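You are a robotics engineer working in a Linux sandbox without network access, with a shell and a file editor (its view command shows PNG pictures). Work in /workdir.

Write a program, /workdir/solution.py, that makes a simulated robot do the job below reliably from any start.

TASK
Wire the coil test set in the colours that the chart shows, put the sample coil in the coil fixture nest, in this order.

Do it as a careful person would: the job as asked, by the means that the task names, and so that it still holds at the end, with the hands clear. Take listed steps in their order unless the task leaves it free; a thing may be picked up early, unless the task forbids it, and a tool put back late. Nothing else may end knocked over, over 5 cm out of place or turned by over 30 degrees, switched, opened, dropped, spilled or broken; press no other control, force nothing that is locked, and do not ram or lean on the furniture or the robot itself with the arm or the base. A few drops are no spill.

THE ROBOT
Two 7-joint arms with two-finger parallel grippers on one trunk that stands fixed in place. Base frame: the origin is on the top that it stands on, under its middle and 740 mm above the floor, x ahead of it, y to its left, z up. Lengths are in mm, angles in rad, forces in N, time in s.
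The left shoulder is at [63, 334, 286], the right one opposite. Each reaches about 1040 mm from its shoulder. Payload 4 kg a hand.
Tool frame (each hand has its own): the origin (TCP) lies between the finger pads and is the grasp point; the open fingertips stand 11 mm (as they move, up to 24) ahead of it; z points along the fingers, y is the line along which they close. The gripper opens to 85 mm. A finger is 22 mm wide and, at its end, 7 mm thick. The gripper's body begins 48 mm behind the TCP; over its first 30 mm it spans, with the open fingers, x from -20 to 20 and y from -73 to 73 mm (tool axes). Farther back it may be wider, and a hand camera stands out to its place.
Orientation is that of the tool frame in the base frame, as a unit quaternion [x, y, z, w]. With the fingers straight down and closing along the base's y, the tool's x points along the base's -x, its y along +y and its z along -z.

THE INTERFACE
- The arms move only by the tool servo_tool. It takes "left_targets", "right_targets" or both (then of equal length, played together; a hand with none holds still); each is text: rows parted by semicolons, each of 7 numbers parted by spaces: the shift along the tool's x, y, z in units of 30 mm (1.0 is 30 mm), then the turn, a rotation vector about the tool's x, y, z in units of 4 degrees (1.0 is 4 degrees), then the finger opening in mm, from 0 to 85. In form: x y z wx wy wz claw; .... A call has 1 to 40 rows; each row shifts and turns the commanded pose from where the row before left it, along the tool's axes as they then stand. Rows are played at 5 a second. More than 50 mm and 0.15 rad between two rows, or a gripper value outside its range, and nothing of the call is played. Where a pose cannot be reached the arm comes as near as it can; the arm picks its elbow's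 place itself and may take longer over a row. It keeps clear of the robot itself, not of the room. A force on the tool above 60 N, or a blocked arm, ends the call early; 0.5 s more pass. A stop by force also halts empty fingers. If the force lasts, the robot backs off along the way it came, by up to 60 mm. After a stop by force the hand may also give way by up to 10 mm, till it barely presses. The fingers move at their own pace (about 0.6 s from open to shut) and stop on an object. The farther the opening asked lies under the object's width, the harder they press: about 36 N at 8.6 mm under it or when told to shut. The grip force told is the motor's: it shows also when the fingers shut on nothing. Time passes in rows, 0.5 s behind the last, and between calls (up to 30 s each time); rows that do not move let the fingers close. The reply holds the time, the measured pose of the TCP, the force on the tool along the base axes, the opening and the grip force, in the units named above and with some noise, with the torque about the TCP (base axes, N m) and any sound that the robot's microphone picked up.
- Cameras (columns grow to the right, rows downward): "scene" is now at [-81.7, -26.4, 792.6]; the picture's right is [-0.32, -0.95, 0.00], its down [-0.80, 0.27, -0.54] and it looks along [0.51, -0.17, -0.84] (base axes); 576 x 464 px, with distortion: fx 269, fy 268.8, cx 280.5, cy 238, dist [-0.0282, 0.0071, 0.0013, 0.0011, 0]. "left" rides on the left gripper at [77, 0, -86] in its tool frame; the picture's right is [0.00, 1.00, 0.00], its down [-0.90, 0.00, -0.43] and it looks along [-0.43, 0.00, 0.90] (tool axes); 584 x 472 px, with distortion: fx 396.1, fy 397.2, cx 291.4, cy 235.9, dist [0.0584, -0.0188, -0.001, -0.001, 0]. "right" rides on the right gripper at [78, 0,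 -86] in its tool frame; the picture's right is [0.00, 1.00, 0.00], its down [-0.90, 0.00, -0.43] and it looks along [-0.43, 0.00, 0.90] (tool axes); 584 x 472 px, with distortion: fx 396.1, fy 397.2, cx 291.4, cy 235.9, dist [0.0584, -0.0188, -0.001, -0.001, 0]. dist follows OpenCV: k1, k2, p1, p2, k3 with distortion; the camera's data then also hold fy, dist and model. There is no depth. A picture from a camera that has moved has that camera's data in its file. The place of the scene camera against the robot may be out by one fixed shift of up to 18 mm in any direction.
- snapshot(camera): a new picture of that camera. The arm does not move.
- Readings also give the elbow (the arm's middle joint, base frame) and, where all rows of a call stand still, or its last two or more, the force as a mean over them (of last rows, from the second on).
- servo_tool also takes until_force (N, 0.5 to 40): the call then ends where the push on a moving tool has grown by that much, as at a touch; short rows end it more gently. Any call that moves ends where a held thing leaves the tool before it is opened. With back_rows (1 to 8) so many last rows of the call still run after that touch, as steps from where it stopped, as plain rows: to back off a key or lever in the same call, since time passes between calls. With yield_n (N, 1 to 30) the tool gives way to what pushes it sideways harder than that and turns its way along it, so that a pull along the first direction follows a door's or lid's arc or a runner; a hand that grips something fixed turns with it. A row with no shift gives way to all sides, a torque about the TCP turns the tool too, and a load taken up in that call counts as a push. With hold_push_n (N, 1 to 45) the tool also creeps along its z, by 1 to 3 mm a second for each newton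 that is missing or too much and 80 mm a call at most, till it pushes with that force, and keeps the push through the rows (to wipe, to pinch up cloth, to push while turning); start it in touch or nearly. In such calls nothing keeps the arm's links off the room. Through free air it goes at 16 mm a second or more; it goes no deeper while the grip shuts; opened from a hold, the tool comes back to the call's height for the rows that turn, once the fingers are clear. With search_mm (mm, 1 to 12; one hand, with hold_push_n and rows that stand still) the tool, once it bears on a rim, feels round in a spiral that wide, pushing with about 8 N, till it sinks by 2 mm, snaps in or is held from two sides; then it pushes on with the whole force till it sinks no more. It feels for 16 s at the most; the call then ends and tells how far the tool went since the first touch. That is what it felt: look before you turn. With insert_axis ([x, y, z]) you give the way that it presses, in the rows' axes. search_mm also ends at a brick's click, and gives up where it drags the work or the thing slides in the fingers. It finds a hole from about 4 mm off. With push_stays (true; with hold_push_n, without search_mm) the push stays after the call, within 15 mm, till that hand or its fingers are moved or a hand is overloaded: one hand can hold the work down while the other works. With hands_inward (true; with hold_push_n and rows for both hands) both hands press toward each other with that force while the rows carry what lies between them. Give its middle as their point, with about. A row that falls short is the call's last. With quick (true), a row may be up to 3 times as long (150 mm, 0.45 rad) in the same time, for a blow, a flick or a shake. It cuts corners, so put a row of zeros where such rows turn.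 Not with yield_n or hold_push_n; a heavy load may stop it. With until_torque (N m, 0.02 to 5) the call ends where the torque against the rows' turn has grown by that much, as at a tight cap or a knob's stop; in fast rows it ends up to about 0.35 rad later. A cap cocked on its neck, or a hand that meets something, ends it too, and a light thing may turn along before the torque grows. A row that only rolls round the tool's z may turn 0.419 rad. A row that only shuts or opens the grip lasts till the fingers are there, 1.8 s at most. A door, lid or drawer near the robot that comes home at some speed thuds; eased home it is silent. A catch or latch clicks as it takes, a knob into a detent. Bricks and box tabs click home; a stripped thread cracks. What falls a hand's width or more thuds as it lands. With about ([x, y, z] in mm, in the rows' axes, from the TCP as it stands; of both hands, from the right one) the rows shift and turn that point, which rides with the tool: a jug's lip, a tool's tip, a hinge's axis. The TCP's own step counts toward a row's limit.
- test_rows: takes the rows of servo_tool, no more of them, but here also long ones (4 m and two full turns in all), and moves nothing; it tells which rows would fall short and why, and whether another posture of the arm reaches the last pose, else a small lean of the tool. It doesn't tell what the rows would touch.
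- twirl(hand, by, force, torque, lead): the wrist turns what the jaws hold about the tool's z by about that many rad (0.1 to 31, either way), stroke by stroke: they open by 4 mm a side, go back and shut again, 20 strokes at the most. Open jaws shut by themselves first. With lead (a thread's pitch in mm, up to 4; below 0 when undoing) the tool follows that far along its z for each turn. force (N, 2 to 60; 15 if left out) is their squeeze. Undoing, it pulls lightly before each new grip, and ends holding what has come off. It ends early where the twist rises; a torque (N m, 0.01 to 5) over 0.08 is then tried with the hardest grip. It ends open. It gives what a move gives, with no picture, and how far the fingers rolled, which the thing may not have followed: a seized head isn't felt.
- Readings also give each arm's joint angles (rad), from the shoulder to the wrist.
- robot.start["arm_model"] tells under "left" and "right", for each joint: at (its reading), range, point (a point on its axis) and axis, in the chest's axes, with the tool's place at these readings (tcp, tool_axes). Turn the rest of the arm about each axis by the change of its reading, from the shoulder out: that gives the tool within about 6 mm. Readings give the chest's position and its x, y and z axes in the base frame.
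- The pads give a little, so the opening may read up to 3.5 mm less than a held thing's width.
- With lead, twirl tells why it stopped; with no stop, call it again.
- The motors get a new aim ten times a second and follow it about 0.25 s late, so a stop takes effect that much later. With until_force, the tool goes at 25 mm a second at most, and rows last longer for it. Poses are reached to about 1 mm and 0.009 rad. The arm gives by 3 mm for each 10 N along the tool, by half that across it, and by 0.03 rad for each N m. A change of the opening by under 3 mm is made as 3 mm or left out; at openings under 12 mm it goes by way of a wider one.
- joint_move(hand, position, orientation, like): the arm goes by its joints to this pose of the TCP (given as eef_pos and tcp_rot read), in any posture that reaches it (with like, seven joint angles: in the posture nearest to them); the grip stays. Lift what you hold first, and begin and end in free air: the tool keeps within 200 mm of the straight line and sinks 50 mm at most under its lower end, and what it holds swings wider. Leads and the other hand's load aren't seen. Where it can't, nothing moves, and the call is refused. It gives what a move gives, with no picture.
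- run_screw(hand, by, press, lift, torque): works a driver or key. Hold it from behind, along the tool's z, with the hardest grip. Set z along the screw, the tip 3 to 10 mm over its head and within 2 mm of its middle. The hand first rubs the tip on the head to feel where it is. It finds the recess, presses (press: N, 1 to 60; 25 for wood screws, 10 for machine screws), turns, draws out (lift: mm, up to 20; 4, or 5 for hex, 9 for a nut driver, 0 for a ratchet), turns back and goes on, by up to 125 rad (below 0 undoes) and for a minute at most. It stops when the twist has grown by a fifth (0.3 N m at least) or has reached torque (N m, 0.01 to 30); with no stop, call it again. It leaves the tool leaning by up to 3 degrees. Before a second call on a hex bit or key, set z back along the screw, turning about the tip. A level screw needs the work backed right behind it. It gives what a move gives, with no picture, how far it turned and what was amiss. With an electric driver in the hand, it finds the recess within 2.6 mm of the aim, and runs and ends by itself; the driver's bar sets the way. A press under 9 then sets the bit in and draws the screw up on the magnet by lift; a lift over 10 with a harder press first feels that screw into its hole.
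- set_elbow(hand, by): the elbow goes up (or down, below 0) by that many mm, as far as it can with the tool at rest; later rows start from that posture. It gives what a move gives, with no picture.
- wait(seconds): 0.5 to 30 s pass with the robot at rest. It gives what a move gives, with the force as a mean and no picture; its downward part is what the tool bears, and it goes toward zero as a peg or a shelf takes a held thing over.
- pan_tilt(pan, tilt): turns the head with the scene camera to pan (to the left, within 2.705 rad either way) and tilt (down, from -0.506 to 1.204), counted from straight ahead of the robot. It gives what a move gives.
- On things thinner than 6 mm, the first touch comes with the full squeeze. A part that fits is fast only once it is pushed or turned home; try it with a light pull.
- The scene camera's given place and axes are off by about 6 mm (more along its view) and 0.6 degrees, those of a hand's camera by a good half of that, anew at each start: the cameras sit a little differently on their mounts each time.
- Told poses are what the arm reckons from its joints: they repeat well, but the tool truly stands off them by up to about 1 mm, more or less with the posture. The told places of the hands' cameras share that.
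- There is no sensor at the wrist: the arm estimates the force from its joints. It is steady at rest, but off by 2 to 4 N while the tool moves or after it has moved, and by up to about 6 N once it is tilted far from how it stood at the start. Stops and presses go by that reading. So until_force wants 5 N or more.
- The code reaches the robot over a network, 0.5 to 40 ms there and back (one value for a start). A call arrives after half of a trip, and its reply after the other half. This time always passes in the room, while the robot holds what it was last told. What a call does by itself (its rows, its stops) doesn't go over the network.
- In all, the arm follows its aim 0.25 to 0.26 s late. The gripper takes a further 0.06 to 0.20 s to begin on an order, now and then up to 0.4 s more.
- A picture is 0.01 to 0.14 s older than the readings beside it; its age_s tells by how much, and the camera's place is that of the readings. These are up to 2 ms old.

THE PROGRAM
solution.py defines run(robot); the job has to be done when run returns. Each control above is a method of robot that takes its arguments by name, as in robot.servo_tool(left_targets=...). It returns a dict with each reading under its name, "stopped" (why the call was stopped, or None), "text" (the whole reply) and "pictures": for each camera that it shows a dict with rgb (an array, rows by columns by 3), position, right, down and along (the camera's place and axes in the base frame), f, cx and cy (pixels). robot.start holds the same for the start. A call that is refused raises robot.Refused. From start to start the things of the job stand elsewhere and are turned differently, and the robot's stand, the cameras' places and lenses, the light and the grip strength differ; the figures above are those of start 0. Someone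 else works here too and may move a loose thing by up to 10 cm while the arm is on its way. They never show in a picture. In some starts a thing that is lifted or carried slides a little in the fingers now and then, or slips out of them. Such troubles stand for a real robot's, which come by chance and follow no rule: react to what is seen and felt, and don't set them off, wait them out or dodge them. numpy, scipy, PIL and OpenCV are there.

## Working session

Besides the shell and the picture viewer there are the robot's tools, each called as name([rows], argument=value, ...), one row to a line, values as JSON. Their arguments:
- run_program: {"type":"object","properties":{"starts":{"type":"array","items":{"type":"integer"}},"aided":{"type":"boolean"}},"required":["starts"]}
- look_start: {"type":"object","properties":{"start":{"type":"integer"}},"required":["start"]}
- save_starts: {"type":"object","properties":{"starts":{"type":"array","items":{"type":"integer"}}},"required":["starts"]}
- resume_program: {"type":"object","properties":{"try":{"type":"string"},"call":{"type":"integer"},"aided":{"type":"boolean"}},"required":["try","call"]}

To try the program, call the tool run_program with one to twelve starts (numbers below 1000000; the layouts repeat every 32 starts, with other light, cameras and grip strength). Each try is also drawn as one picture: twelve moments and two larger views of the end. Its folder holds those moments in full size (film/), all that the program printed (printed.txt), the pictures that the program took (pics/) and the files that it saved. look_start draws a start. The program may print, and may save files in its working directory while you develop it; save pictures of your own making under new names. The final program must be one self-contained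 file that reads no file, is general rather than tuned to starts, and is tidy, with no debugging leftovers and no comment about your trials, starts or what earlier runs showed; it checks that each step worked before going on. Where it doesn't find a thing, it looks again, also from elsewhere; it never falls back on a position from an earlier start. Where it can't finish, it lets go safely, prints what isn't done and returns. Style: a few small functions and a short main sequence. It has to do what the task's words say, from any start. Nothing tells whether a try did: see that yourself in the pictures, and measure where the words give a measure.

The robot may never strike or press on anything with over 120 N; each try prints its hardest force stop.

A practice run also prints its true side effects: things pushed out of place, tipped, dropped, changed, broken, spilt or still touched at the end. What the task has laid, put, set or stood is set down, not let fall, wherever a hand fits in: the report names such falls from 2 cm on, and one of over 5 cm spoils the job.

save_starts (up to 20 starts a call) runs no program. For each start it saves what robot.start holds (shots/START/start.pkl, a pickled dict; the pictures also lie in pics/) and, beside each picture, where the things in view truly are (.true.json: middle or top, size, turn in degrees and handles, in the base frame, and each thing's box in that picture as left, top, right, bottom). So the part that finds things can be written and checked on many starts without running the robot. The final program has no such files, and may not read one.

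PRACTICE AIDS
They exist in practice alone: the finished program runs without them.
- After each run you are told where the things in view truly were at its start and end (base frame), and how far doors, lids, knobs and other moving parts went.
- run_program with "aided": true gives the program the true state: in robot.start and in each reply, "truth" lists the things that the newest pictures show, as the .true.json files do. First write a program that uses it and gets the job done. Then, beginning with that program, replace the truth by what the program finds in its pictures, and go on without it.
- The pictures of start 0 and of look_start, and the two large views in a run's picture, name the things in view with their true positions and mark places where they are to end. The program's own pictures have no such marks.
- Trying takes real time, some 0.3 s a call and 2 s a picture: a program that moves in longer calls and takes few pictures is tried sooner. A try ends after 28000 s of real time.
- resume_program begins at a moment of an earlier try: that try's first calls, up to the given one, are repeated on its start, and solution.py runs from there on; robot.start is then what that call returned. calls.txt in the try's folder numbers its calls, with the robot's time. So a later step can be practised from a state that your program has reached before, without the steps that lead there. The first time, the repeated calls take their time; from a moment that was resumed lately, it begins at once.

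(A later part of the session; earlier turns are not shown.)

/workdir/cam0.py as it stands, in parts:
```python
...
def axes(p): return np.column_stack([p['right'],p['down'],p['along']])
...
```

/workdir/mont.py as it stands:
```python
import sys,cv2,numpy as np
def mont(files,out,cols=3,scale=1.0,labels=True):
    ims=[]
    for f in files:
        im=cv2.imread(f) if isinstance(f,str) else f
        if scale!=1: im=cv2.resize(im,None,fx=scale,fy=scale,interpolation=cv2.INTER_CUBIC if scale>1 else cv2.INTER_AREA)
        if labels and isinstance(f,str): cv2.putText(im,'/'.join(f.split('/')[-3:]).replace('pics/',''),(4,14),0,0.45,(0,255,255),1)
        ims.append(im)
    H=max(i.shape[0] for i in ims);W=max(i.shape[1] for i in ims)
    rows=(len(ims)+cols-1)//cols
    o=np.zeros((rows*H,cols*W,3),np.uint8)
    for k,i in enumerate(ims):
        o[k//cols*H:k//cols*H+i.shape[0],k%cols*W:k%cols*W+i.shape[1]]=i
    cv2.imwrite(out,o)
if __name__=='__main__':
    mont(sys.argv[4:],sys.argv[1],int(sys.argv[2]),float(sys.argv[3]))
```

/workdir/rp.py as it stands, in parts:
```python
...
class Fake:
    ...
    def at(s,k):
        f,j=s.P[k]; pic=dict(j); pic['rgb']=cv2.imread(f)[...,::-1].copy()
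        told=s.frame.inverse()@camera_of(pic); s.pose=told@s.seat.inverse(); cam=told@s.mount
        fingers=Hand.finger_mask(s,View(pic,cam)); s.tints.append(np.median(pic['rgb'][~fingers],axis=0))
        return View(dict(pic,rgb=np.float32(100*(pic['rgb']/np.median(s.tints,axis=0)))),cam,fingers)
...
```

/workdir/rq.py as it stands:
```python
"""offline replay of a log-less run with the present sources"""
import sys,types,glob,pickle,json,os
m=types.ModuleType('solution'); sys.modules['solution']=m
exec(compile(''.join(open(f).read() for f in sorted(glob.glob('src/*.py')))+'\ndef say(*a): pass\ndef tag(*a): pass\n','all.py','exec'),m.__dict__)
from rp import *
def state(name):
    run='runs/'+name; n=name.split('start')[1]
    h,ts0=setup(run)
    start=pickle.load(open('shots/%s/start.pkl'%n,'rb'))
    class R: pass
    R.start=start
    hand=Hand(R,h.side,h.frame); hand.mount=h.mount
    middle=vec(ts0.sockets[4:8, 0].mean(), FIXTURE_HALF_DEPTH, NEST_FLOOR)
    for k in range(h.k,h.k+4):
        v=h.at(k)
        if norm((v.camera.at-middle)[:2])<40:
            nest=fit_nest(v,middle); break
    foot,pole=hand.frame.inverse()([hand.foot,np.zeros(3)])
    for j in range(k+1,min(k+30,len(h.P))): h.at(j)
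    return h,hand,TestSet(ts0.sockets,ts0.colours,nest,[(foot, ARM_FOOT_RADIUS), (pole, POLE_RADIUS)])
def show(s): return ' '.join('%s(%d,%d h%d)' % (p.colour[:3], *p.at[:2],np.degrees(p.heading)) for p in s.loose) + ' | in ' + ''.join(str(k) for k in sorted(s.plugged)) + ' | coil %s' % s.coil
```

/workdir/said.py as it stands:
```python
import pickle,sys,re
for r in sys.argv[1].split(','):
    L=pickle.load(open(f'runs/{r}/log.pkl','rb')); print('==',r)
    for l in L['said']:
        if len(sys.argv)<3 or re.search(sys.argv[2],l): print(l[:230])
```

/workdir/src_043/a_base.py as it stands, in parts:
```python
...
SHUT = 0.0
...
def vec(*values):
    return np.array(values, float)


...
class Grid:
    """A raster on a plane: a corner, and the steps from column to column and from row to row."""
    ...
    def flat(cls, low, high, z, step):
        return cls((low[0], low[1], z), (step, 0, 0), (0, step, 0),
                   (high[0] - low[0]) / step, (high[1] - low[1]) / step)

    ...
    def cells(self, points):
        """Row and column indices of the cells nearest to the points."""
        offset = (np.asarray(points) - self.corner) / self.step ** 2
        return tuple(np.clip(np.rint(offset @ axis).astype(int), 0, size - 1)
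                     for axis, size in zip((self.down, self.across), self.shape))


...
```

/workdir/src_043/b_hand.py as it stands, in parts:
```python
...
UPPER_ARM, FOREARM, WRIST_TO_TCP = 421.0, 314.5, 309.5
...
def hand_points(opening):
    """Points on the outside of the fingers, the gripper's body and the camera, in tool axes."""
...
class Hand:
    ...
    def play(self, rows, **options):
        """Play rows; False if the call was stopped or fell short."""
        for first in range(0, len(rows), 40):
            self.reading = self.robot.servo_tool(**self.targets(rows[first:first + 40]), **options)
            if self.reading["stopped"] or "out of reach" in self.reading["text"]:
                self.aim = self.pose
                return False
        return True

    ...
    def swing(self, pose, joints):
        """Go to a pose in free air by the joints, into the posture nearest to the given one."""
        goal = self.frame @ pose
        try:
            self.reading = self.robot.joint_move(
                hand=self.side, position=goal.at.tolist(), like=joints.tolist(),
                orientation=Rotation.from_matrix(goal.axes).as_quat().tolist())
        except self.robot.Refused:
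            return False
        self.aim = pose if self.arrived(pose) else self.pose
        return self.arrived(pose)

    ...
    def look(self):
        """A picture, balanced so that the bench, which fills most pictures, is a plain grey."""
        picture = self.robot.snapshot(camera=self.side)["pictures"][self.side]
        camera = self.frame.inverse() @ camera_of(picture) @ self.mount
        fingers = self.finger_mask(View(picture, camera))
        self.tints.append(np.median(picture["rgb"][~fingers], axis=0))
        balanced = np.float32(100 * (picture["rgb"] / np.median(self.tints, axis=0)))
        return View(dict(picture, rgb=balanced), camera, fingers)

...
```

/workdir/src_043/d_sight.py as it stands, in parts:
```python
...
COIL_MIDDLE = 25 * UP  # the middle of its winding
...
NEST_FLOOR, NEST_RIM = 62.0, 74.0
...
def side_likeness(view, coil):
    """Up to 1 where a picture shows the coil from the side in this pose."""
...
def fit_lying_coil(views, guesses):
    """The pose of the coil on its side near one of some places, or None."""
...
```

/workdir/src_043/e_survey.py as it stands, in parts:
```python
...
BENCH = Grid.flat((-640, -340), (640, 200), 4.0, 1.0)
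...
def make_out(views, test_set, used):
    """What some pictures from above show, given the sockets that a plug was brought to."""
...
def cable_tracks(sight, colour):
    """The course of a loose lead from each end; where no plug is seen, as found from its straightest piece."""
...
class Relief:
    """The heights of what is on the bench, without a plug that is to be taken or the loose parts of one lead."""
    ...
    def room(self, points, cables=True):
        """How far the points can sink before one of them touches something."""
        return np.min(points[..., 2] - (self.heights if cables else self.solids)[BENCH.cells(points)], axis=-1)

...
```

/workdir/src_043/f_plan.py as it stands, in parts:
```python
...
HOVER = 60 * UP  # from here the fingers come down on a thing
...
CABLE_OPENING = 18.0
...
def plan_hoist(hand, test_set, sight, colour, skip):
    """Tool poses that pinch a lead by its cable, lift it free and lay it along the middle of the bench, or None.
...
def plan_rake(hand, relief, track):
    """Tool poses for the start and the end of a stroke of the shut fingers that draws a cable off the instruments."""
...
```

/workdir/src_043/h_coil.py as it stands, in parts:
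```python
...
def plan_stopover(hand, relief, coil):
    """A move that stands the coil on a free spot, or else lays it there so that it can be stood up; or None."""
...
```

View /workdir/v/a.png

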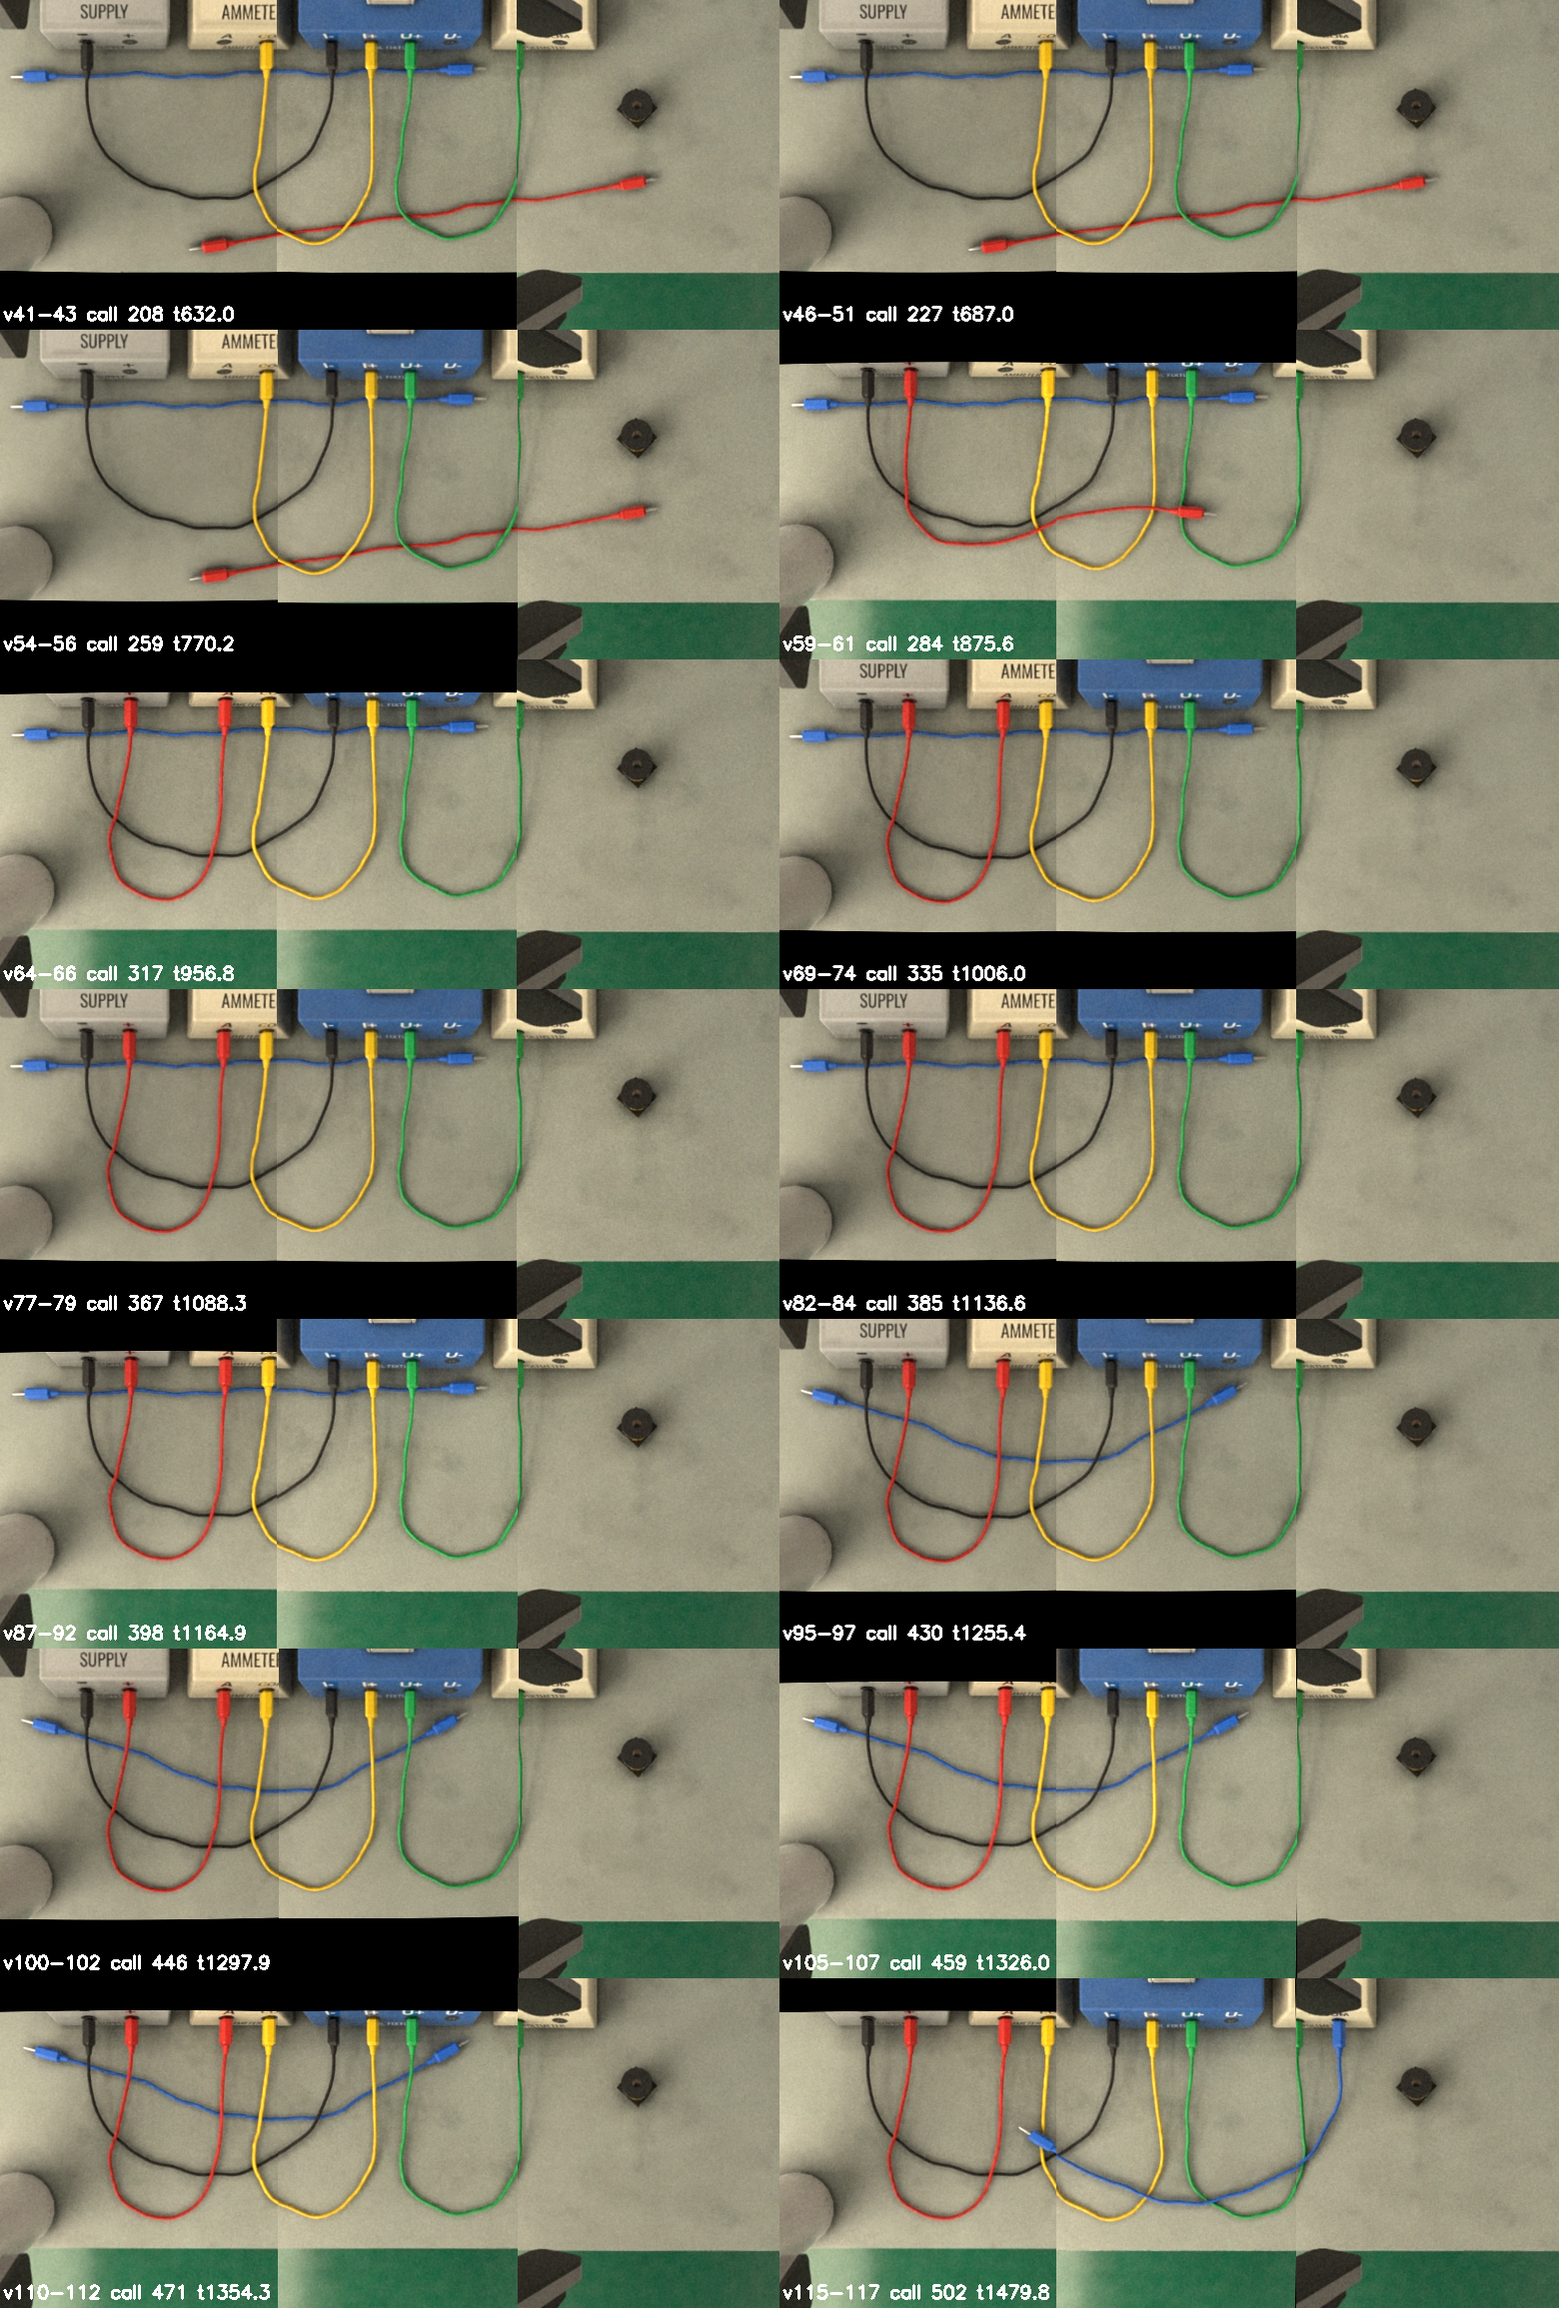

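```bash
cd /workdir && cat > q2.py <<'E'
from rq import *
import time
h,hand,ts=state('043_start1041')
s=make_out([h.at(k) for k in range(61,64)],ts,set(range(10))); print(show(s), h.frame.at)
views=[h.at(k) for k in (73,74)]
guess=vec(330,-20,0)
planes = [(view, Grid.flat(guess - 130, guess + 130, z, 2.0)) for view in views for z in (0.0, NEST_FLOOR)]
print([ (round(l,2),a) for l,a in starmap(spot_coil,planes)], list(starmap(spot_winding,planes)))
coil=fit_lying_coil(views,[at for at in starmap(spot_winding, planes) if at is not None])
print(coil(COIL_MIDDLE),h.frame(coil(COIL_MIDDLE)),coil.axes.round(2)*100,[side_likeness(v,coil) for v in views])
R=Relief(ts,replace(s,coil=None)); t=time.time()
print(plan_stopover(hand,R,coil),time.time()-t)
pickle.dump((coil.at,coil.axes),open('v/coil1041.pkl','wb'))
E
python3 q2.py; grep -n "^COIL_\|^NEST_" src/*.py; for r in runs/029_start* runs/024_start* runs/022_start*; do python3 said.py ${r#runs/} "caught" | cut -c1-170 | awk 'NR==1{h=$0;next}{if(h){print h;h=""};print}'; done | head -40
```

```text
 | in 0123456789 | coil [341. -22.   0.] [512. -99.   0.]
[(np.float64(-0.15), array([295.,  32.,   0.])), (0.0, None), (np.float64(0.25), array([375.,  23.,   0.])), (np.float64(-0.14), array([363.,  -9.,  62.]))] [array([382.6,  54.4,   0. ]), None, array([382.8,  63.2,   0. ]), None]
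[380.3  51.5  18. ] [892.2 -46.9  18. ] [[   0.  -96.   28.]
 [   0.   28.   96.]
 [-100.    0.    0.]] [np.float64(0.6434653793816922), np.float64(1.1952922110330895)]
None 6.845971584320068
src/d_sight.py:137:COIL_RADIUS, COIL_HEIGHT, COIL_PLATE = 17.7, 42.0, 12.0  # its square plate stands on short legs
src/d_sight.py:138:COIL_MIDDLE = 25 * UP  # the middle of its winding
src/d_sight.py:139:COIL_PARTS = (lattice((-15, 15), (-15, 15), (0, 7)), lattice((-18, 18), (-18, 18), (7, COIL_PLATE)),
src/d_sight.py:141:NEST_FLOOR, NEST_RIM = 62.0, 74.0
src/h_coil.py:5:COIL_WIDTHS, COIL_OPENING = (29.0, 38.0), 52.0
src/h_coil.py:6:COIL_GRIP = 40.0  # the grasp point's height over the coil's feet
src/h_coil.py:8:NEST_TRIES = [(0, 0, 0), (0, 0, 6), (0, 0, -6), (2.5, 0, 0), (-2.5, 0, 0), (0, 2.5, 0), (0, -2.5, 0),
== 029_start564
v72 caught [ -16.1 -211.8  147.3] [t1102 #339 w3.2 F[0, 4, -1] stopped in row 5 (right hand): the force on the tool changed by as muc ]
== 029_start566
v16 caught [134.  -44.2  75.9] [t101 #52 w0.0 F[1, 2, -2] stopped in row 2 (right hand): the held thing left the tool; the comma ]
v61 caught [ 284.5 -202.6   59.1] [t975 #314 w0.0 F[0, -1, 0] stopped in row 2 (right hand): the held thing left the tool; the comma ]
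== 029_start569
v56 caught [-248.9 -186.9  587.2] [t913 #294 w12.8 F[-3, -4, -7] stopped in row 17 (left hand): the force on the tool changed by as muc ]
== 024_start136
v48 caught [ -51.  -153.3  471.9] [t707 #235 w13.3 F[3, 3, -6] stopped in row 16 (right hand): the force on the tool changed by as mu ]
== 024_start137
v75 caught [-224.4 -141.9  238.1] [t1109 #369 w13.2 F[0, 2, -5] stopped in row 8 (right hand): the force on the tool changed by as muc ]
== 022_start106
v70 caught [  94.1 -190.4  211. ] [t1240 #391 w13.2 F[1, 5, -4] stopped in row 6 (right hand): the force on the tool changed by as muc ]
v73 caught [   6.8 -188.   107.9] [t1279 #410 w3.2 F[1, 5, -2] stopped in row 3 (right hand): the force on the tool changed by as muc ]
v76 caught [  36.3 -205.   142.5] [t1325 #428 w3.2 F[-1, 5, -3] stopped in row 4 (right hand): the force on the tool changed by as muc ]
== 022_start111
v37 caught [-33.1 -73.9  99.5] [t486 #182 w3.1 F[2, 1, -2] stopped in row 3 (right hand): the force on the tool changed by as muc ]
== 022_start124
v54 caught [ 151.5 -218.7  173.6] [t923 #291 w3.1 F[0, 3, -4] stopped in row 5 (right hand): the force on the tool changed by as muc ]
```

```bash
cd /workdir && sed -n '205,502p' runs/043_start1039/calls.txt | sed 's/servo_tool/S/; s/snapshot/PIC/; s/joint_move/J/; s/ s / /' | awk '{if($3=="PIC") printf "P "; else printf "%s:%s%.1f ", $1,$3,$2-p; p=$2}'; echo; grep -n "^def attitude" -A10 src/*.py | cut -d- -f3-; sed -n '/^class View/,/^def /p' src/a_base.py src/b_hand.py src/c_setup.py | head -90; sed -n '/def swing/,$p' src/b_hand.py
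```

```text
205:S628.0 206:S1.3 207:S2.7 P 209:S2.5 P 211:J6.3 P 213:J12.4 214:S1.3 P 216:S1.5 217:S1.4 218:J6.3 219:S2.7 220:J4.3 221:J5.5 222:S1.3 P 224:S4.5 225:S1.4 226:J3.6 P 228:S2.6 P 230:J5.7 P 232:J13.5 233:S1.5 234:S1.3 235:S0.9 236:S0.7 237:S2.1 238:S1.3 239:S1.2 240:J3.2 P 242:S2.6 P 244:J6.0 P 246:J12.4 247:S1.3 P 249:S1.6 250:S1.2 251:J6.4 252:S2.7 253:J3.9 254:S1.3 P 256:S4.7 257:S1.3 258:J3.7 P 260:S2.5 P 262:J5.7 P 264:S6.7 P 266:S1.5 P 268:S4.8 269:S1.1 270:S1.2 271:S1.9 272:S0.9 273:S33.8 274:S29.7 275:S4.4 276:S1.1 277:S1.1 278:S1.1 279:S1.1 280:S1.1 281:S2.1 282:S1.3 283:S2.3 P 285:S2.6 P 287:J6.0 P 289:J6.8 290:S1.3 P 292:S1.4 293:J3.1 294:S1.3 P 296:S4.9 297:J7.6 298:S1.3 299:S1.3 300:S1.1 301:S2.0 302:S1.1 303:S15.1 304:S5.4 305:S1.1 306:S1.1 307:S1.1 308:S1.1 309:S1.1 310:S3.3 311:S1.1 312:S0.9 313:S2.1 314:S1.5 315:S1.1 316:J3.4 P 318:S2.6 P 320:J6.1 P 322:J12.2 323:S1.3 P 325:S1.5 326:S1.4 327:J6.3 328:S2.7 329:J4.0 330:S1.3 P 332:S4.8 333:S1.3 334:J3.7 P 336:S2.5 P 338:J5.7 P 340:J12.1 341:S1.5 342:S1.5 343:S1.0 344:S0.7 345:S2.1 346:S1.5 347:S1.1 348:J3.6 P 350:S2.5 P 352:J5.8 P 354:J12.3 355:S1.3 P 357:S1.5 358:S1.3 359:J6.4 360:S2.7 361:J3.9 362:S1.3 P 364:S4.9 365:S1.3 366:J3.7 P 368:S2.5 P 370:J5.7 P 372:J12.2 373:S1.3 P 375:S1.6 376:S1.3 377:J6.3 378:S2.8 379:J3.9 380:S1.3 P 382:S4.4 383:S1.3 384:J3.7 P 386:S2.6 P 388:J5.6 P 390:J7.1 391:S1.3 P 393:S1.8 P 395:S5.4 396:S1.3 397:J3.2 P 399:J3.2 P 401:J6.8 P 403:J18.9 404:S1.5 405:S1.3 406:S1.1 407:S1.9 408:S4.9 409:S0.7 410:S2.2 411:S1.3 412:S1.3 413:J3.1 P 415:S2.5 P 417:J6.1 P 419:J12.1 420:S1.2 P 422:S1.7 423:S1.3 424:J6.3 425:S2.9 426:S1.3 P 428:S4.3 429:S2.5 P 431:S2.6 P 433:J6.1 P 435:J12.0 436:S1.3 P 438:S1.8 439:S1.3 440:J6.3 441:S2.7 442:S1.3 P 444:S4.6 445:S2.5 P 447:S2.6 P 449:J6.2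 P 451:J7.2 452:S1.3 P 454:S1.8 P 456:S4.5 457:S1.3 458:J3.2 P 460:J3.2 P 462:J6.8 P 464:S8.1 P 466:S1.7 P 468:S4.3 469:S1.3 470:J2.9 P 472:S2.5 P 474:J6.1 P 476:J6.4 477:S1.4 P 479:S1.7 P 481:S4.7 482:J9.4 483:S1.5 484:S1.3 485:S1.2 486:S1.9 487:S1.1 488:S35.7 489:S29.2 490:S3.5 491:S1.1 492:S1.1 493:S1.1 494:S1.1 495:S1.1 496:S1.1 497:S0.9 498:S2.1 499:S1.3 500:S1.5 501:J5.5 P 
src/a_base.py:79:def attitude(heading, lean=0.0, roll=0.0, flipped=False):
    """Tool axes with the fingers down, leaning forward along a heading and rolled about it (rad).

    The camera is behind the fingers and looks ahead; flipped, it is ahead and looks back.
    """
    ahead = level(heading)
    z = np.sin(lean) * ahead - np.cos(lean) * UP
    x = (np.cos(lean) * ahead + np.sin(lean) * UP) * (1 if flipped else -1)
    return turn(roll * ahead) @ np.column_stack([x, np.cross(z, x), z])



src/f_plan.py:127:def attitudes():
    """Ways to hold the hand to a plug, the plainest first: cost, lean, roll, skew and flip."""
    angles = product(range(0, 51, 10), (0, 12, -12, 18, -18, 33, -33), (0, 18, -18, 35, -35))
    return sorted((0.012 * abs(lean - 10) + 0.06 * abs(roll) + 0.05 * abs(skew), *np.radians([lean, roll, skew]), flip)
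                  for lean, roll, skew in angles for flip in (False, True))


def plan_grasp(hand, relief, plug, seat=None, pull=0.0):
    """The best grasp on a plug; with a seat given, one that also leads there after a pull away from the sockets."""
    best = Grasp(np.inf)
    for prior, lean, roll, skew, flipped in attitudes():
class View:
    """A picture with the pose of its camera, and the pixels that are left out of account."""

    def __init__(self, picture, camera, hidden=None):
        self.picture, self.camera, self.rgb = picture, camera, picture["rgb"]
        self.hidden = np.zeros(self.rgb.shape[:2], bool) if hidden is None else hidden

    def without(self, mask):
        return View(self.picture, self.camera, self.hidden | mask)

    def project(self, points):
        local = self.camera.inverse()(points)
        flat = np.clip(local[..., :2] / np.maximum(local[..., 2:], 1.0), -1.5, 1.5)
        x, y, pic = flat[..., 0], flat[..., 1], self.picture
        k1, k2, p1, p2, k3 = pic.get("dist", np.zeros(5))
        r2 = x * x + y * y
        gain = 1 + r2 * (k1 + r2 * (k2 + r2 * k3))
        column = x * gain + 2 * p1 * x * y + p2 * (r2 + 2 * x * x)
        row = y * gain + 2 * p2 * x * y + p1 * (r2 + 2 * y * y)
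        return np.stack([pic["cx"] + pic["f"] * column, pic["cy"] + pic.get("fy", pic["f"]) * row], -1)

    def sample(self, image, points):
        """Values of a picture-sized image at a list or raster of points in space; 0 outside the picture."""
        pixels = np.float32(self.project(points))
        values = cv2.remap(np.asarray(image, np.float32), pixels.reshape(-1, *pixels.shape[-2:]), None,
                           cv2.INTER_LINEAR)
        return values.reshape(pixels.shape[:-1] + image.shape[2:])

    def sees(self, points):
        return self.sample(self.free, points) > 0.99

    def rays(self):
        """The direction in which each pixel looks."""
        pic = self.picture
        lens = np.array([[pic["f"], 0, pic["cx"]], [0, pic.get("fy", pic["f"]), pic["cy"]], [0, 0, 1]])
        pixels = np.float32(np.indices(self.hidden.shape)[::-1].reshape(2, -1).T)
        flat = cv2.undistortPoints(pixels[:, None], lens, vec(*pic.get("dist", np.zeros(5))))
        return np.insert(flat.reshape(*self.hidden.shape, 2), 2, 1.0, axis=-1) @ self.camera.axes.T

    def box(self, low, high):
        """Mask of the pixels that show an upright box."""
        spans = (np.array([low, high]) - self.camera.at)[:, None, None] / (self.rays() + 1e-9)
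        return np.maximum(spans.min(0).max(-1), 0) < spans.max(0).min(-1)

    def outline(self, points):
        """Mask of the pixels covered by the convex hull of some points in space."""
        mask = np.zeros(self.rgb.shape[:2], np.uint8)
        cv2.fillConvexPoly(mask, cv2.convexHull(np.rint(self.project(points)).astype(np.int32)), 1)
        return mask > 0

    @cached_property
    def free(self):
        return np.float32(~self.hidden)

    @cached_property
    def hsv(self):
        """Hue, saturation and value, with the grey parts made neutral and of value 1."""
        rgb = cv2.GaussianBlur(np.float32(self.rgb), (0, 0), 0.7)
        grey = (np.ptp(rgb, axis=-1) < 0.27 * rgb.max(-1)) & (rgb.max(-1) > 45) & ~self.hidden
        rgb /= np.median(rgb[grey], axis=0) if grey.any() else 100.0
        return cv2.split(cv2.cvtColor(rgb, cv2.COLOR_RGB2HSV))

    @cached_property
    def shade(self):
        """The brightness against that of the surroundings."""
        levels = np.uint8(np.clip(100 * np.where(self.hidden, 1.0, self.hsv[2]), 5, 255))
        window = int(24 * self.picture["f"] / max(self.camera.at[2], 100)) | 1  # 96 mm of the bench
        around = cv2.blur(np.float32(cv2.medianBlur(levels[::4, ::4].copy(), window)), (3, 3))
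        return 100 * self.hsv[2] / cv2.resize(around, levels.shape[::-1])

    @cached_property
    def inks(self):
        """For each colour, how strongly each pixel shows it, from 0 to 1."""
        hue, saturation, value = self.hsv
        vivid = np.clip(np.minimum(saturation / 0.5 - 0.35, saturation * value / 0.35), 0, 1)
        inks = {colour: vivid * np.clip(3.5 - np.abs(wrap(hue - own, 360)) / 7, 0, 1) for colour, own in HUES.items()}
        inks["black"] = np.clip((0.85 - self.shade) / 0.5, 0, 1) * np.clip(1 - 2 * cv2.dilate(vivid, disc(3)), 0, 1)
        return {colour: ink * self.free for colour, ink in inks.items()}

    @cached_property
    def slopes(self):
        """The direction in which the picture grows brighter at each pixel; short where it is plain."""
        slopes = np.dstack(np.gradient(np.log(cv2.GaussianBlur(np.float32(self.rgb.max(-1)), (0, 0), 1.5) + 10)))
        return slopes / (norm(slopes)[..., None] + 0.03)

    @cached_property
    def uncovered(self):
        """For each colour, how far each pixel is neither hidden nor taken by a thing of another colour."""
        others = {colour: sum(self.inks[other] for other in HUES if other != colour) for colour in COLOURS}
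        return {colour: self.free * np.clip(1 - 2 * cv2.dilate(ink, disc(3)), 0, 1) for colour, ink in others.items()}
    def swing(self, pose, joints):
        """Go to a pose in free air by the joints, into the posture nearest to the given one."""
        goal = self.frame @ pose
        try:
            self.reading = self.robot.joint_move(
                hand=self.side, position=goal.at.tolist(), like=joints.tolist(),
                orientation=Rotation.from_matrix(goal.axes).as_quat().tolist())
        except self.robot.Refused:
            return False
        self.aim = pose if self.arrived(pose) else self.pose
        return self.arrived(pose)

    def travel(self, pose, joints=None):
        """Take the empty hand over everything on the bench to a pose, in a good posture."""
        joints = self.plan(pose)[1] if joints is None else joints
        if np.abs(joints - self.read("joint angles")).max() < 0.9 and min(self.aim.at[2], pose.at[2]) > 80:
            if self.move(pose):
                return True
        if self.aim.at[2] < TRAVEL_Z - 5:
            self.move(self.aim.at_height(TRAVEL_Z))
        inward = (self.frame.inverse()(self.foot) - pose.at) * (1, 1, 0)
        high = min((pose.at_height(max(pose.at[2], TRAVEL_Z)) + share * inward for share in (0, 0.04, 0.08)),
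                   key=lambda place: self.plan(place)[0] == np.inf)
        if self.swing(high, joints) or self.rest() and (self.swing(high, joints) or self.move(high)):
            return self.arrived(pose) or self.move(pose)
        return False

    def rest(self):
        """Go to a place in free air from which the arm can set out in any direction."""
        pose = self.frame.inverse() @ Pose(self.foot * (1, 0.85, 0) + (350, 0, 300),
                                           attitude(-np.sign(self.foot[1]) * np.pi / 2))
        return self.swing(pose, self.plan(pose)[1]) or self.move(pose)

    def look(self):
        """A picture, balanced so that the bench, which fills most pictures, is a plain grey."""
        picture = self.robot.snapshot(camera=self.side)["pictures"][self.side]
        camera = self.frame.inverse() @ camera_of(picture) @ self.mount
        fingers = self.finger_mask(View(picture, camera))
        self.tints.append(np.median(picture["rgb"][~fingers], axis=0))
        balanced = np.float32(100 * (picture["rgb"] / np.median(self.tints, axis=0)))
        return View(dict(picture, rgb=balanced), camera, fingers)

    def finger_mask(self, view):
        hidden = np.zeros(view.rgb.shape[:2], bool)
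        for side in (-1, 1):
            sections = finger_sections(self.width, side) + [lattice((-19, 19), (side * 20, side * 75), (-45,))]
            hidden |= view.outline(self.pose(np.vstack(sections[:3])))
            hidden |= view.outline(self.pose(np.vstack(sections[1:])))
        return grown(hidden, 9)

    def camera_seat(self):
        """The camera's pose in tool axes."""
        return self.told_seat @ self.mount

    def facing(self, point, axes, distance, dip=0.0):
        """The tool pose that shows a point at a distance, `dip` rad under the picture's middle."""
        return Pose(point - axes @ self.camera_seat()(distance * vec(0, np.sin(dip), np.cos(dip))), axes)

    def viewpoints(self, eye, point, headings):
        """Poses that show a point from a place, or from near that place, each with its cost and joint angles."""
        seat, sight = self.camera_seat(), (point - eye) / norm(point - eye)
        for heading, lean in product(np.radians(headings), np.radians(range(-70, 41, 11))):
            axes = attitude(heading, lean)
            ahead = axes @ seat.axes @ vec(0, -0.12, 0.99)
            off = np.arccos(np.clip(ahead @ sight, -1, 1))
            line = sight if off < 0.3 else ahead + 0.3 / off * (sight - ahead)
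            pose = Pose(point - norm(point - eye) * line / norm(line) - axes @ seat.at, axes)
            strain, joints = self.plan(pose)
            if strain < np.inf and pose(hand_points(self.claw))[:, 2].min() > 80 and wrist_in_front(pose):
                effort = 0.4 * np.abs(joints - self.read("joint angles")).max()
                yield strain + effort + off + 6 * max(off - 0.3, 0), pose, joints

    def look_from(self, eye, point, headings=range(0, 360, 30)):
        """A picture of a point from a place, or else from farther off; None if the arm gets to neither."""
        for stretch in (1.0, 1.25, 1.5):
            choices = self.viewpoints(point + stretch * (eye - point), point, headings)
            for _, pose, joints in sorted(choices, key=lambda choice: choice[0])[:3]:
                if self.travel(pose, joints):
                    return self.look()
        return None
```

```bash
cd /workdir && cat > q3.py <<'E'
from rq import *
h,hand,ts=state('043_start1039')
print(h.frame.at, ts.cases, ts.posts)
for (a,b),used,skip in (((46,49),{0,3,4,5,6,8},0),((69,72),{0,1,2,3,4,5,6,8},2)):
    s=make_out([h.at(k) for k in range(a,b)],ts,used); print(show(s))
    plan=plan_hoist(hand,ts,s,'blue',skip)
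    if plan:
        tool=plan[0]; R=Relief(ts,s,without='blue')
        print(tool.at,'x',tool.axes[:,0]*100,'y',tool.axes[:,1]*100,'z',tool.axes[:,2]*100,'wrist',tool((0,0,-WRIST_TO_TCP)),hand.plan(tool+HOVER,tool))
        pts=tool(hand_points(CABLE_OPENING)); room=pts[:,2]-R.heights[BENCH.cells(pts)]
        for k in np.argsort(room)[:3]: print('   ',hand_points(CABLE_OPENING)[k],pts[k],room[k])
        print('   camera',tool(hand_points(CABLE_OPENING)[-12:]).round().tolist())
E
python3 q3.py
```

```text
[ 536.  -100.6    0. ] (array([-427.4,   -0.5,    0. ]), array([256.3, 400. ,  64. ])) [(array([-476. , -229.5,    0. ]), 52.0), (array([-536. ,  100.5,    0. ]), 70.0)]
blu(-448,-34 h180) red(-227,-244 h190) blu(79,-26 h0) red(294,-166 h9) | in 034568 | coil [302. -76.   0.]
blu(-449,-34 h185) blu(79,-26 h0) | in 01234568 | coil [302. -76.   0.]
```

```bash
cd /workdir && cat > q3.py <<'E'
from rq import *
h,hand,ts=state('043_start1039')
for (a,b),used,skip in (((46,49),{0,3,4,5,6,8},0),((69,72),{0,1,2,3,4,5,6,8},2),((87,90),{0,1,2,3,4,5,6,8},4)):
    s=make_out([h.at(k) for k in range(a,b)],ts,used); print(show(s))
    R=Relief(ts,s,without='blue')
    for track in cable_tracks(s,'blue'):
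      plan=plan_rake(hand,R,track)
      if plan:
        tool=plan[0]
        print(tool.at,'x',tool.axes[:,0]*100,'y',tool.axes[:,1]*100,'z',tool.axes[:,2]*100,'wrist',tool((0,0,-WRIST_TO_TCP)),hand.plan(tool+HOVER,tool))
        pts=tool(hand_points(SHUT)); room=pts[:,2]-R.heights[BENCH.cells(pts)]
        for k in np.argsort(room)[:1]: print('   ',hand_points(SHUT)[k],pts[k],room[k])
        k=np.argmax(np.where(pts[:,2]<70,pts[:,1],-99)); print('   nearest',hand_points(SHUT)[k],pts[k])
        k=np.argmin(np.where(pts[:,1]>-6,pts[:,2],999)); print('   lowest over case',hand_points(SHUT)[k],pts[k])
        break
E
python3 q3.py; python3 mont.py v/a.png 2 1 runs/043_start1039/film/0[4-7]*.png; ls runs/043_start1039/film
```

```text
blu(-448,-34 h180) red(-227,-244 h190) blu(79,-26 h0) red(294,-166 h9) | in 034568 | coil [302. -76.   0.]
[-168.8  -21.9   25.2] x [-100.    0.    0.] y [ 0.  90.6 42.3] z [  0.   42.3 -90.6] wrist [-168.8 -152.7  305.7] (np.float64(0.20519898785298737), array([ 0.2,  0.5, -0. ,  2.3, -1. ,  0.5, -2.4]))
    [-11.   -7.5  24. ] [-157.8  -18.5    0.3] 0.3000000000000007
   nearest [-19.  33. -28.] [-149.8   -3.8   64.5]
   lowest over case [-11.    7.5  24. ] [-157.8   -4.9    6.6]
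blu(-449,-34 h185) blu(79,-26 h0) | in 01234568 | coil [302. -76.   0.]
[-170.7  -21.2   25.2] x [-100.    0.    0.] y [ 0.  90.6 42.3] z [  0.   42.3 -90.6] wrist [-170.7 -152.   305.7] (np.float64(0.22025869674424853), array([ 0.5,  0.5,  0.4,  2.3, -1.2,  0.7, -2.3]))
    [-11.   -7.5  24. ] [-159.7  -17.8    0.3] 0.3000000000000007
   nearest [-19.  33. -28.] [-151.7   -3.1   64.5]
   lowest over case [-11.    7.5  24. ] [-159.7   -4.2    6.6]
blu(-448,-34 h180) blu(78,-25 h0) | in 01234568 | coil [299. -73.   0.]
[-199.   -22.1   25.2] x [-100.    0.    0.] y [ 0.  90.6 42.3] z [  0.   42.3 -90.6] wrist [-199.  -152.9  305.7] (np.float64(0.5604283411751237), array([ 0.6,  0.5,  0.4,  2.4, -1.3,  0.6, -2.2]))
    [-11.   -7.5  24. ] [-188.   -18.8    0.3] 0.3000000000000007
   nearest [-19.  33. -28.] [-180.    -4.    64.5]
   lowest over case [-11.    7.5  24. ] [-188.    -5.2    6.6]
00_0s.png
01_44s.png
02_73s.png
03_171s.png
04_220s.png
05_361s.png
06_459s.png
07_676s.png
08_860s.png
09_1194s.png
10_1429s.png
11_1623s.png
```

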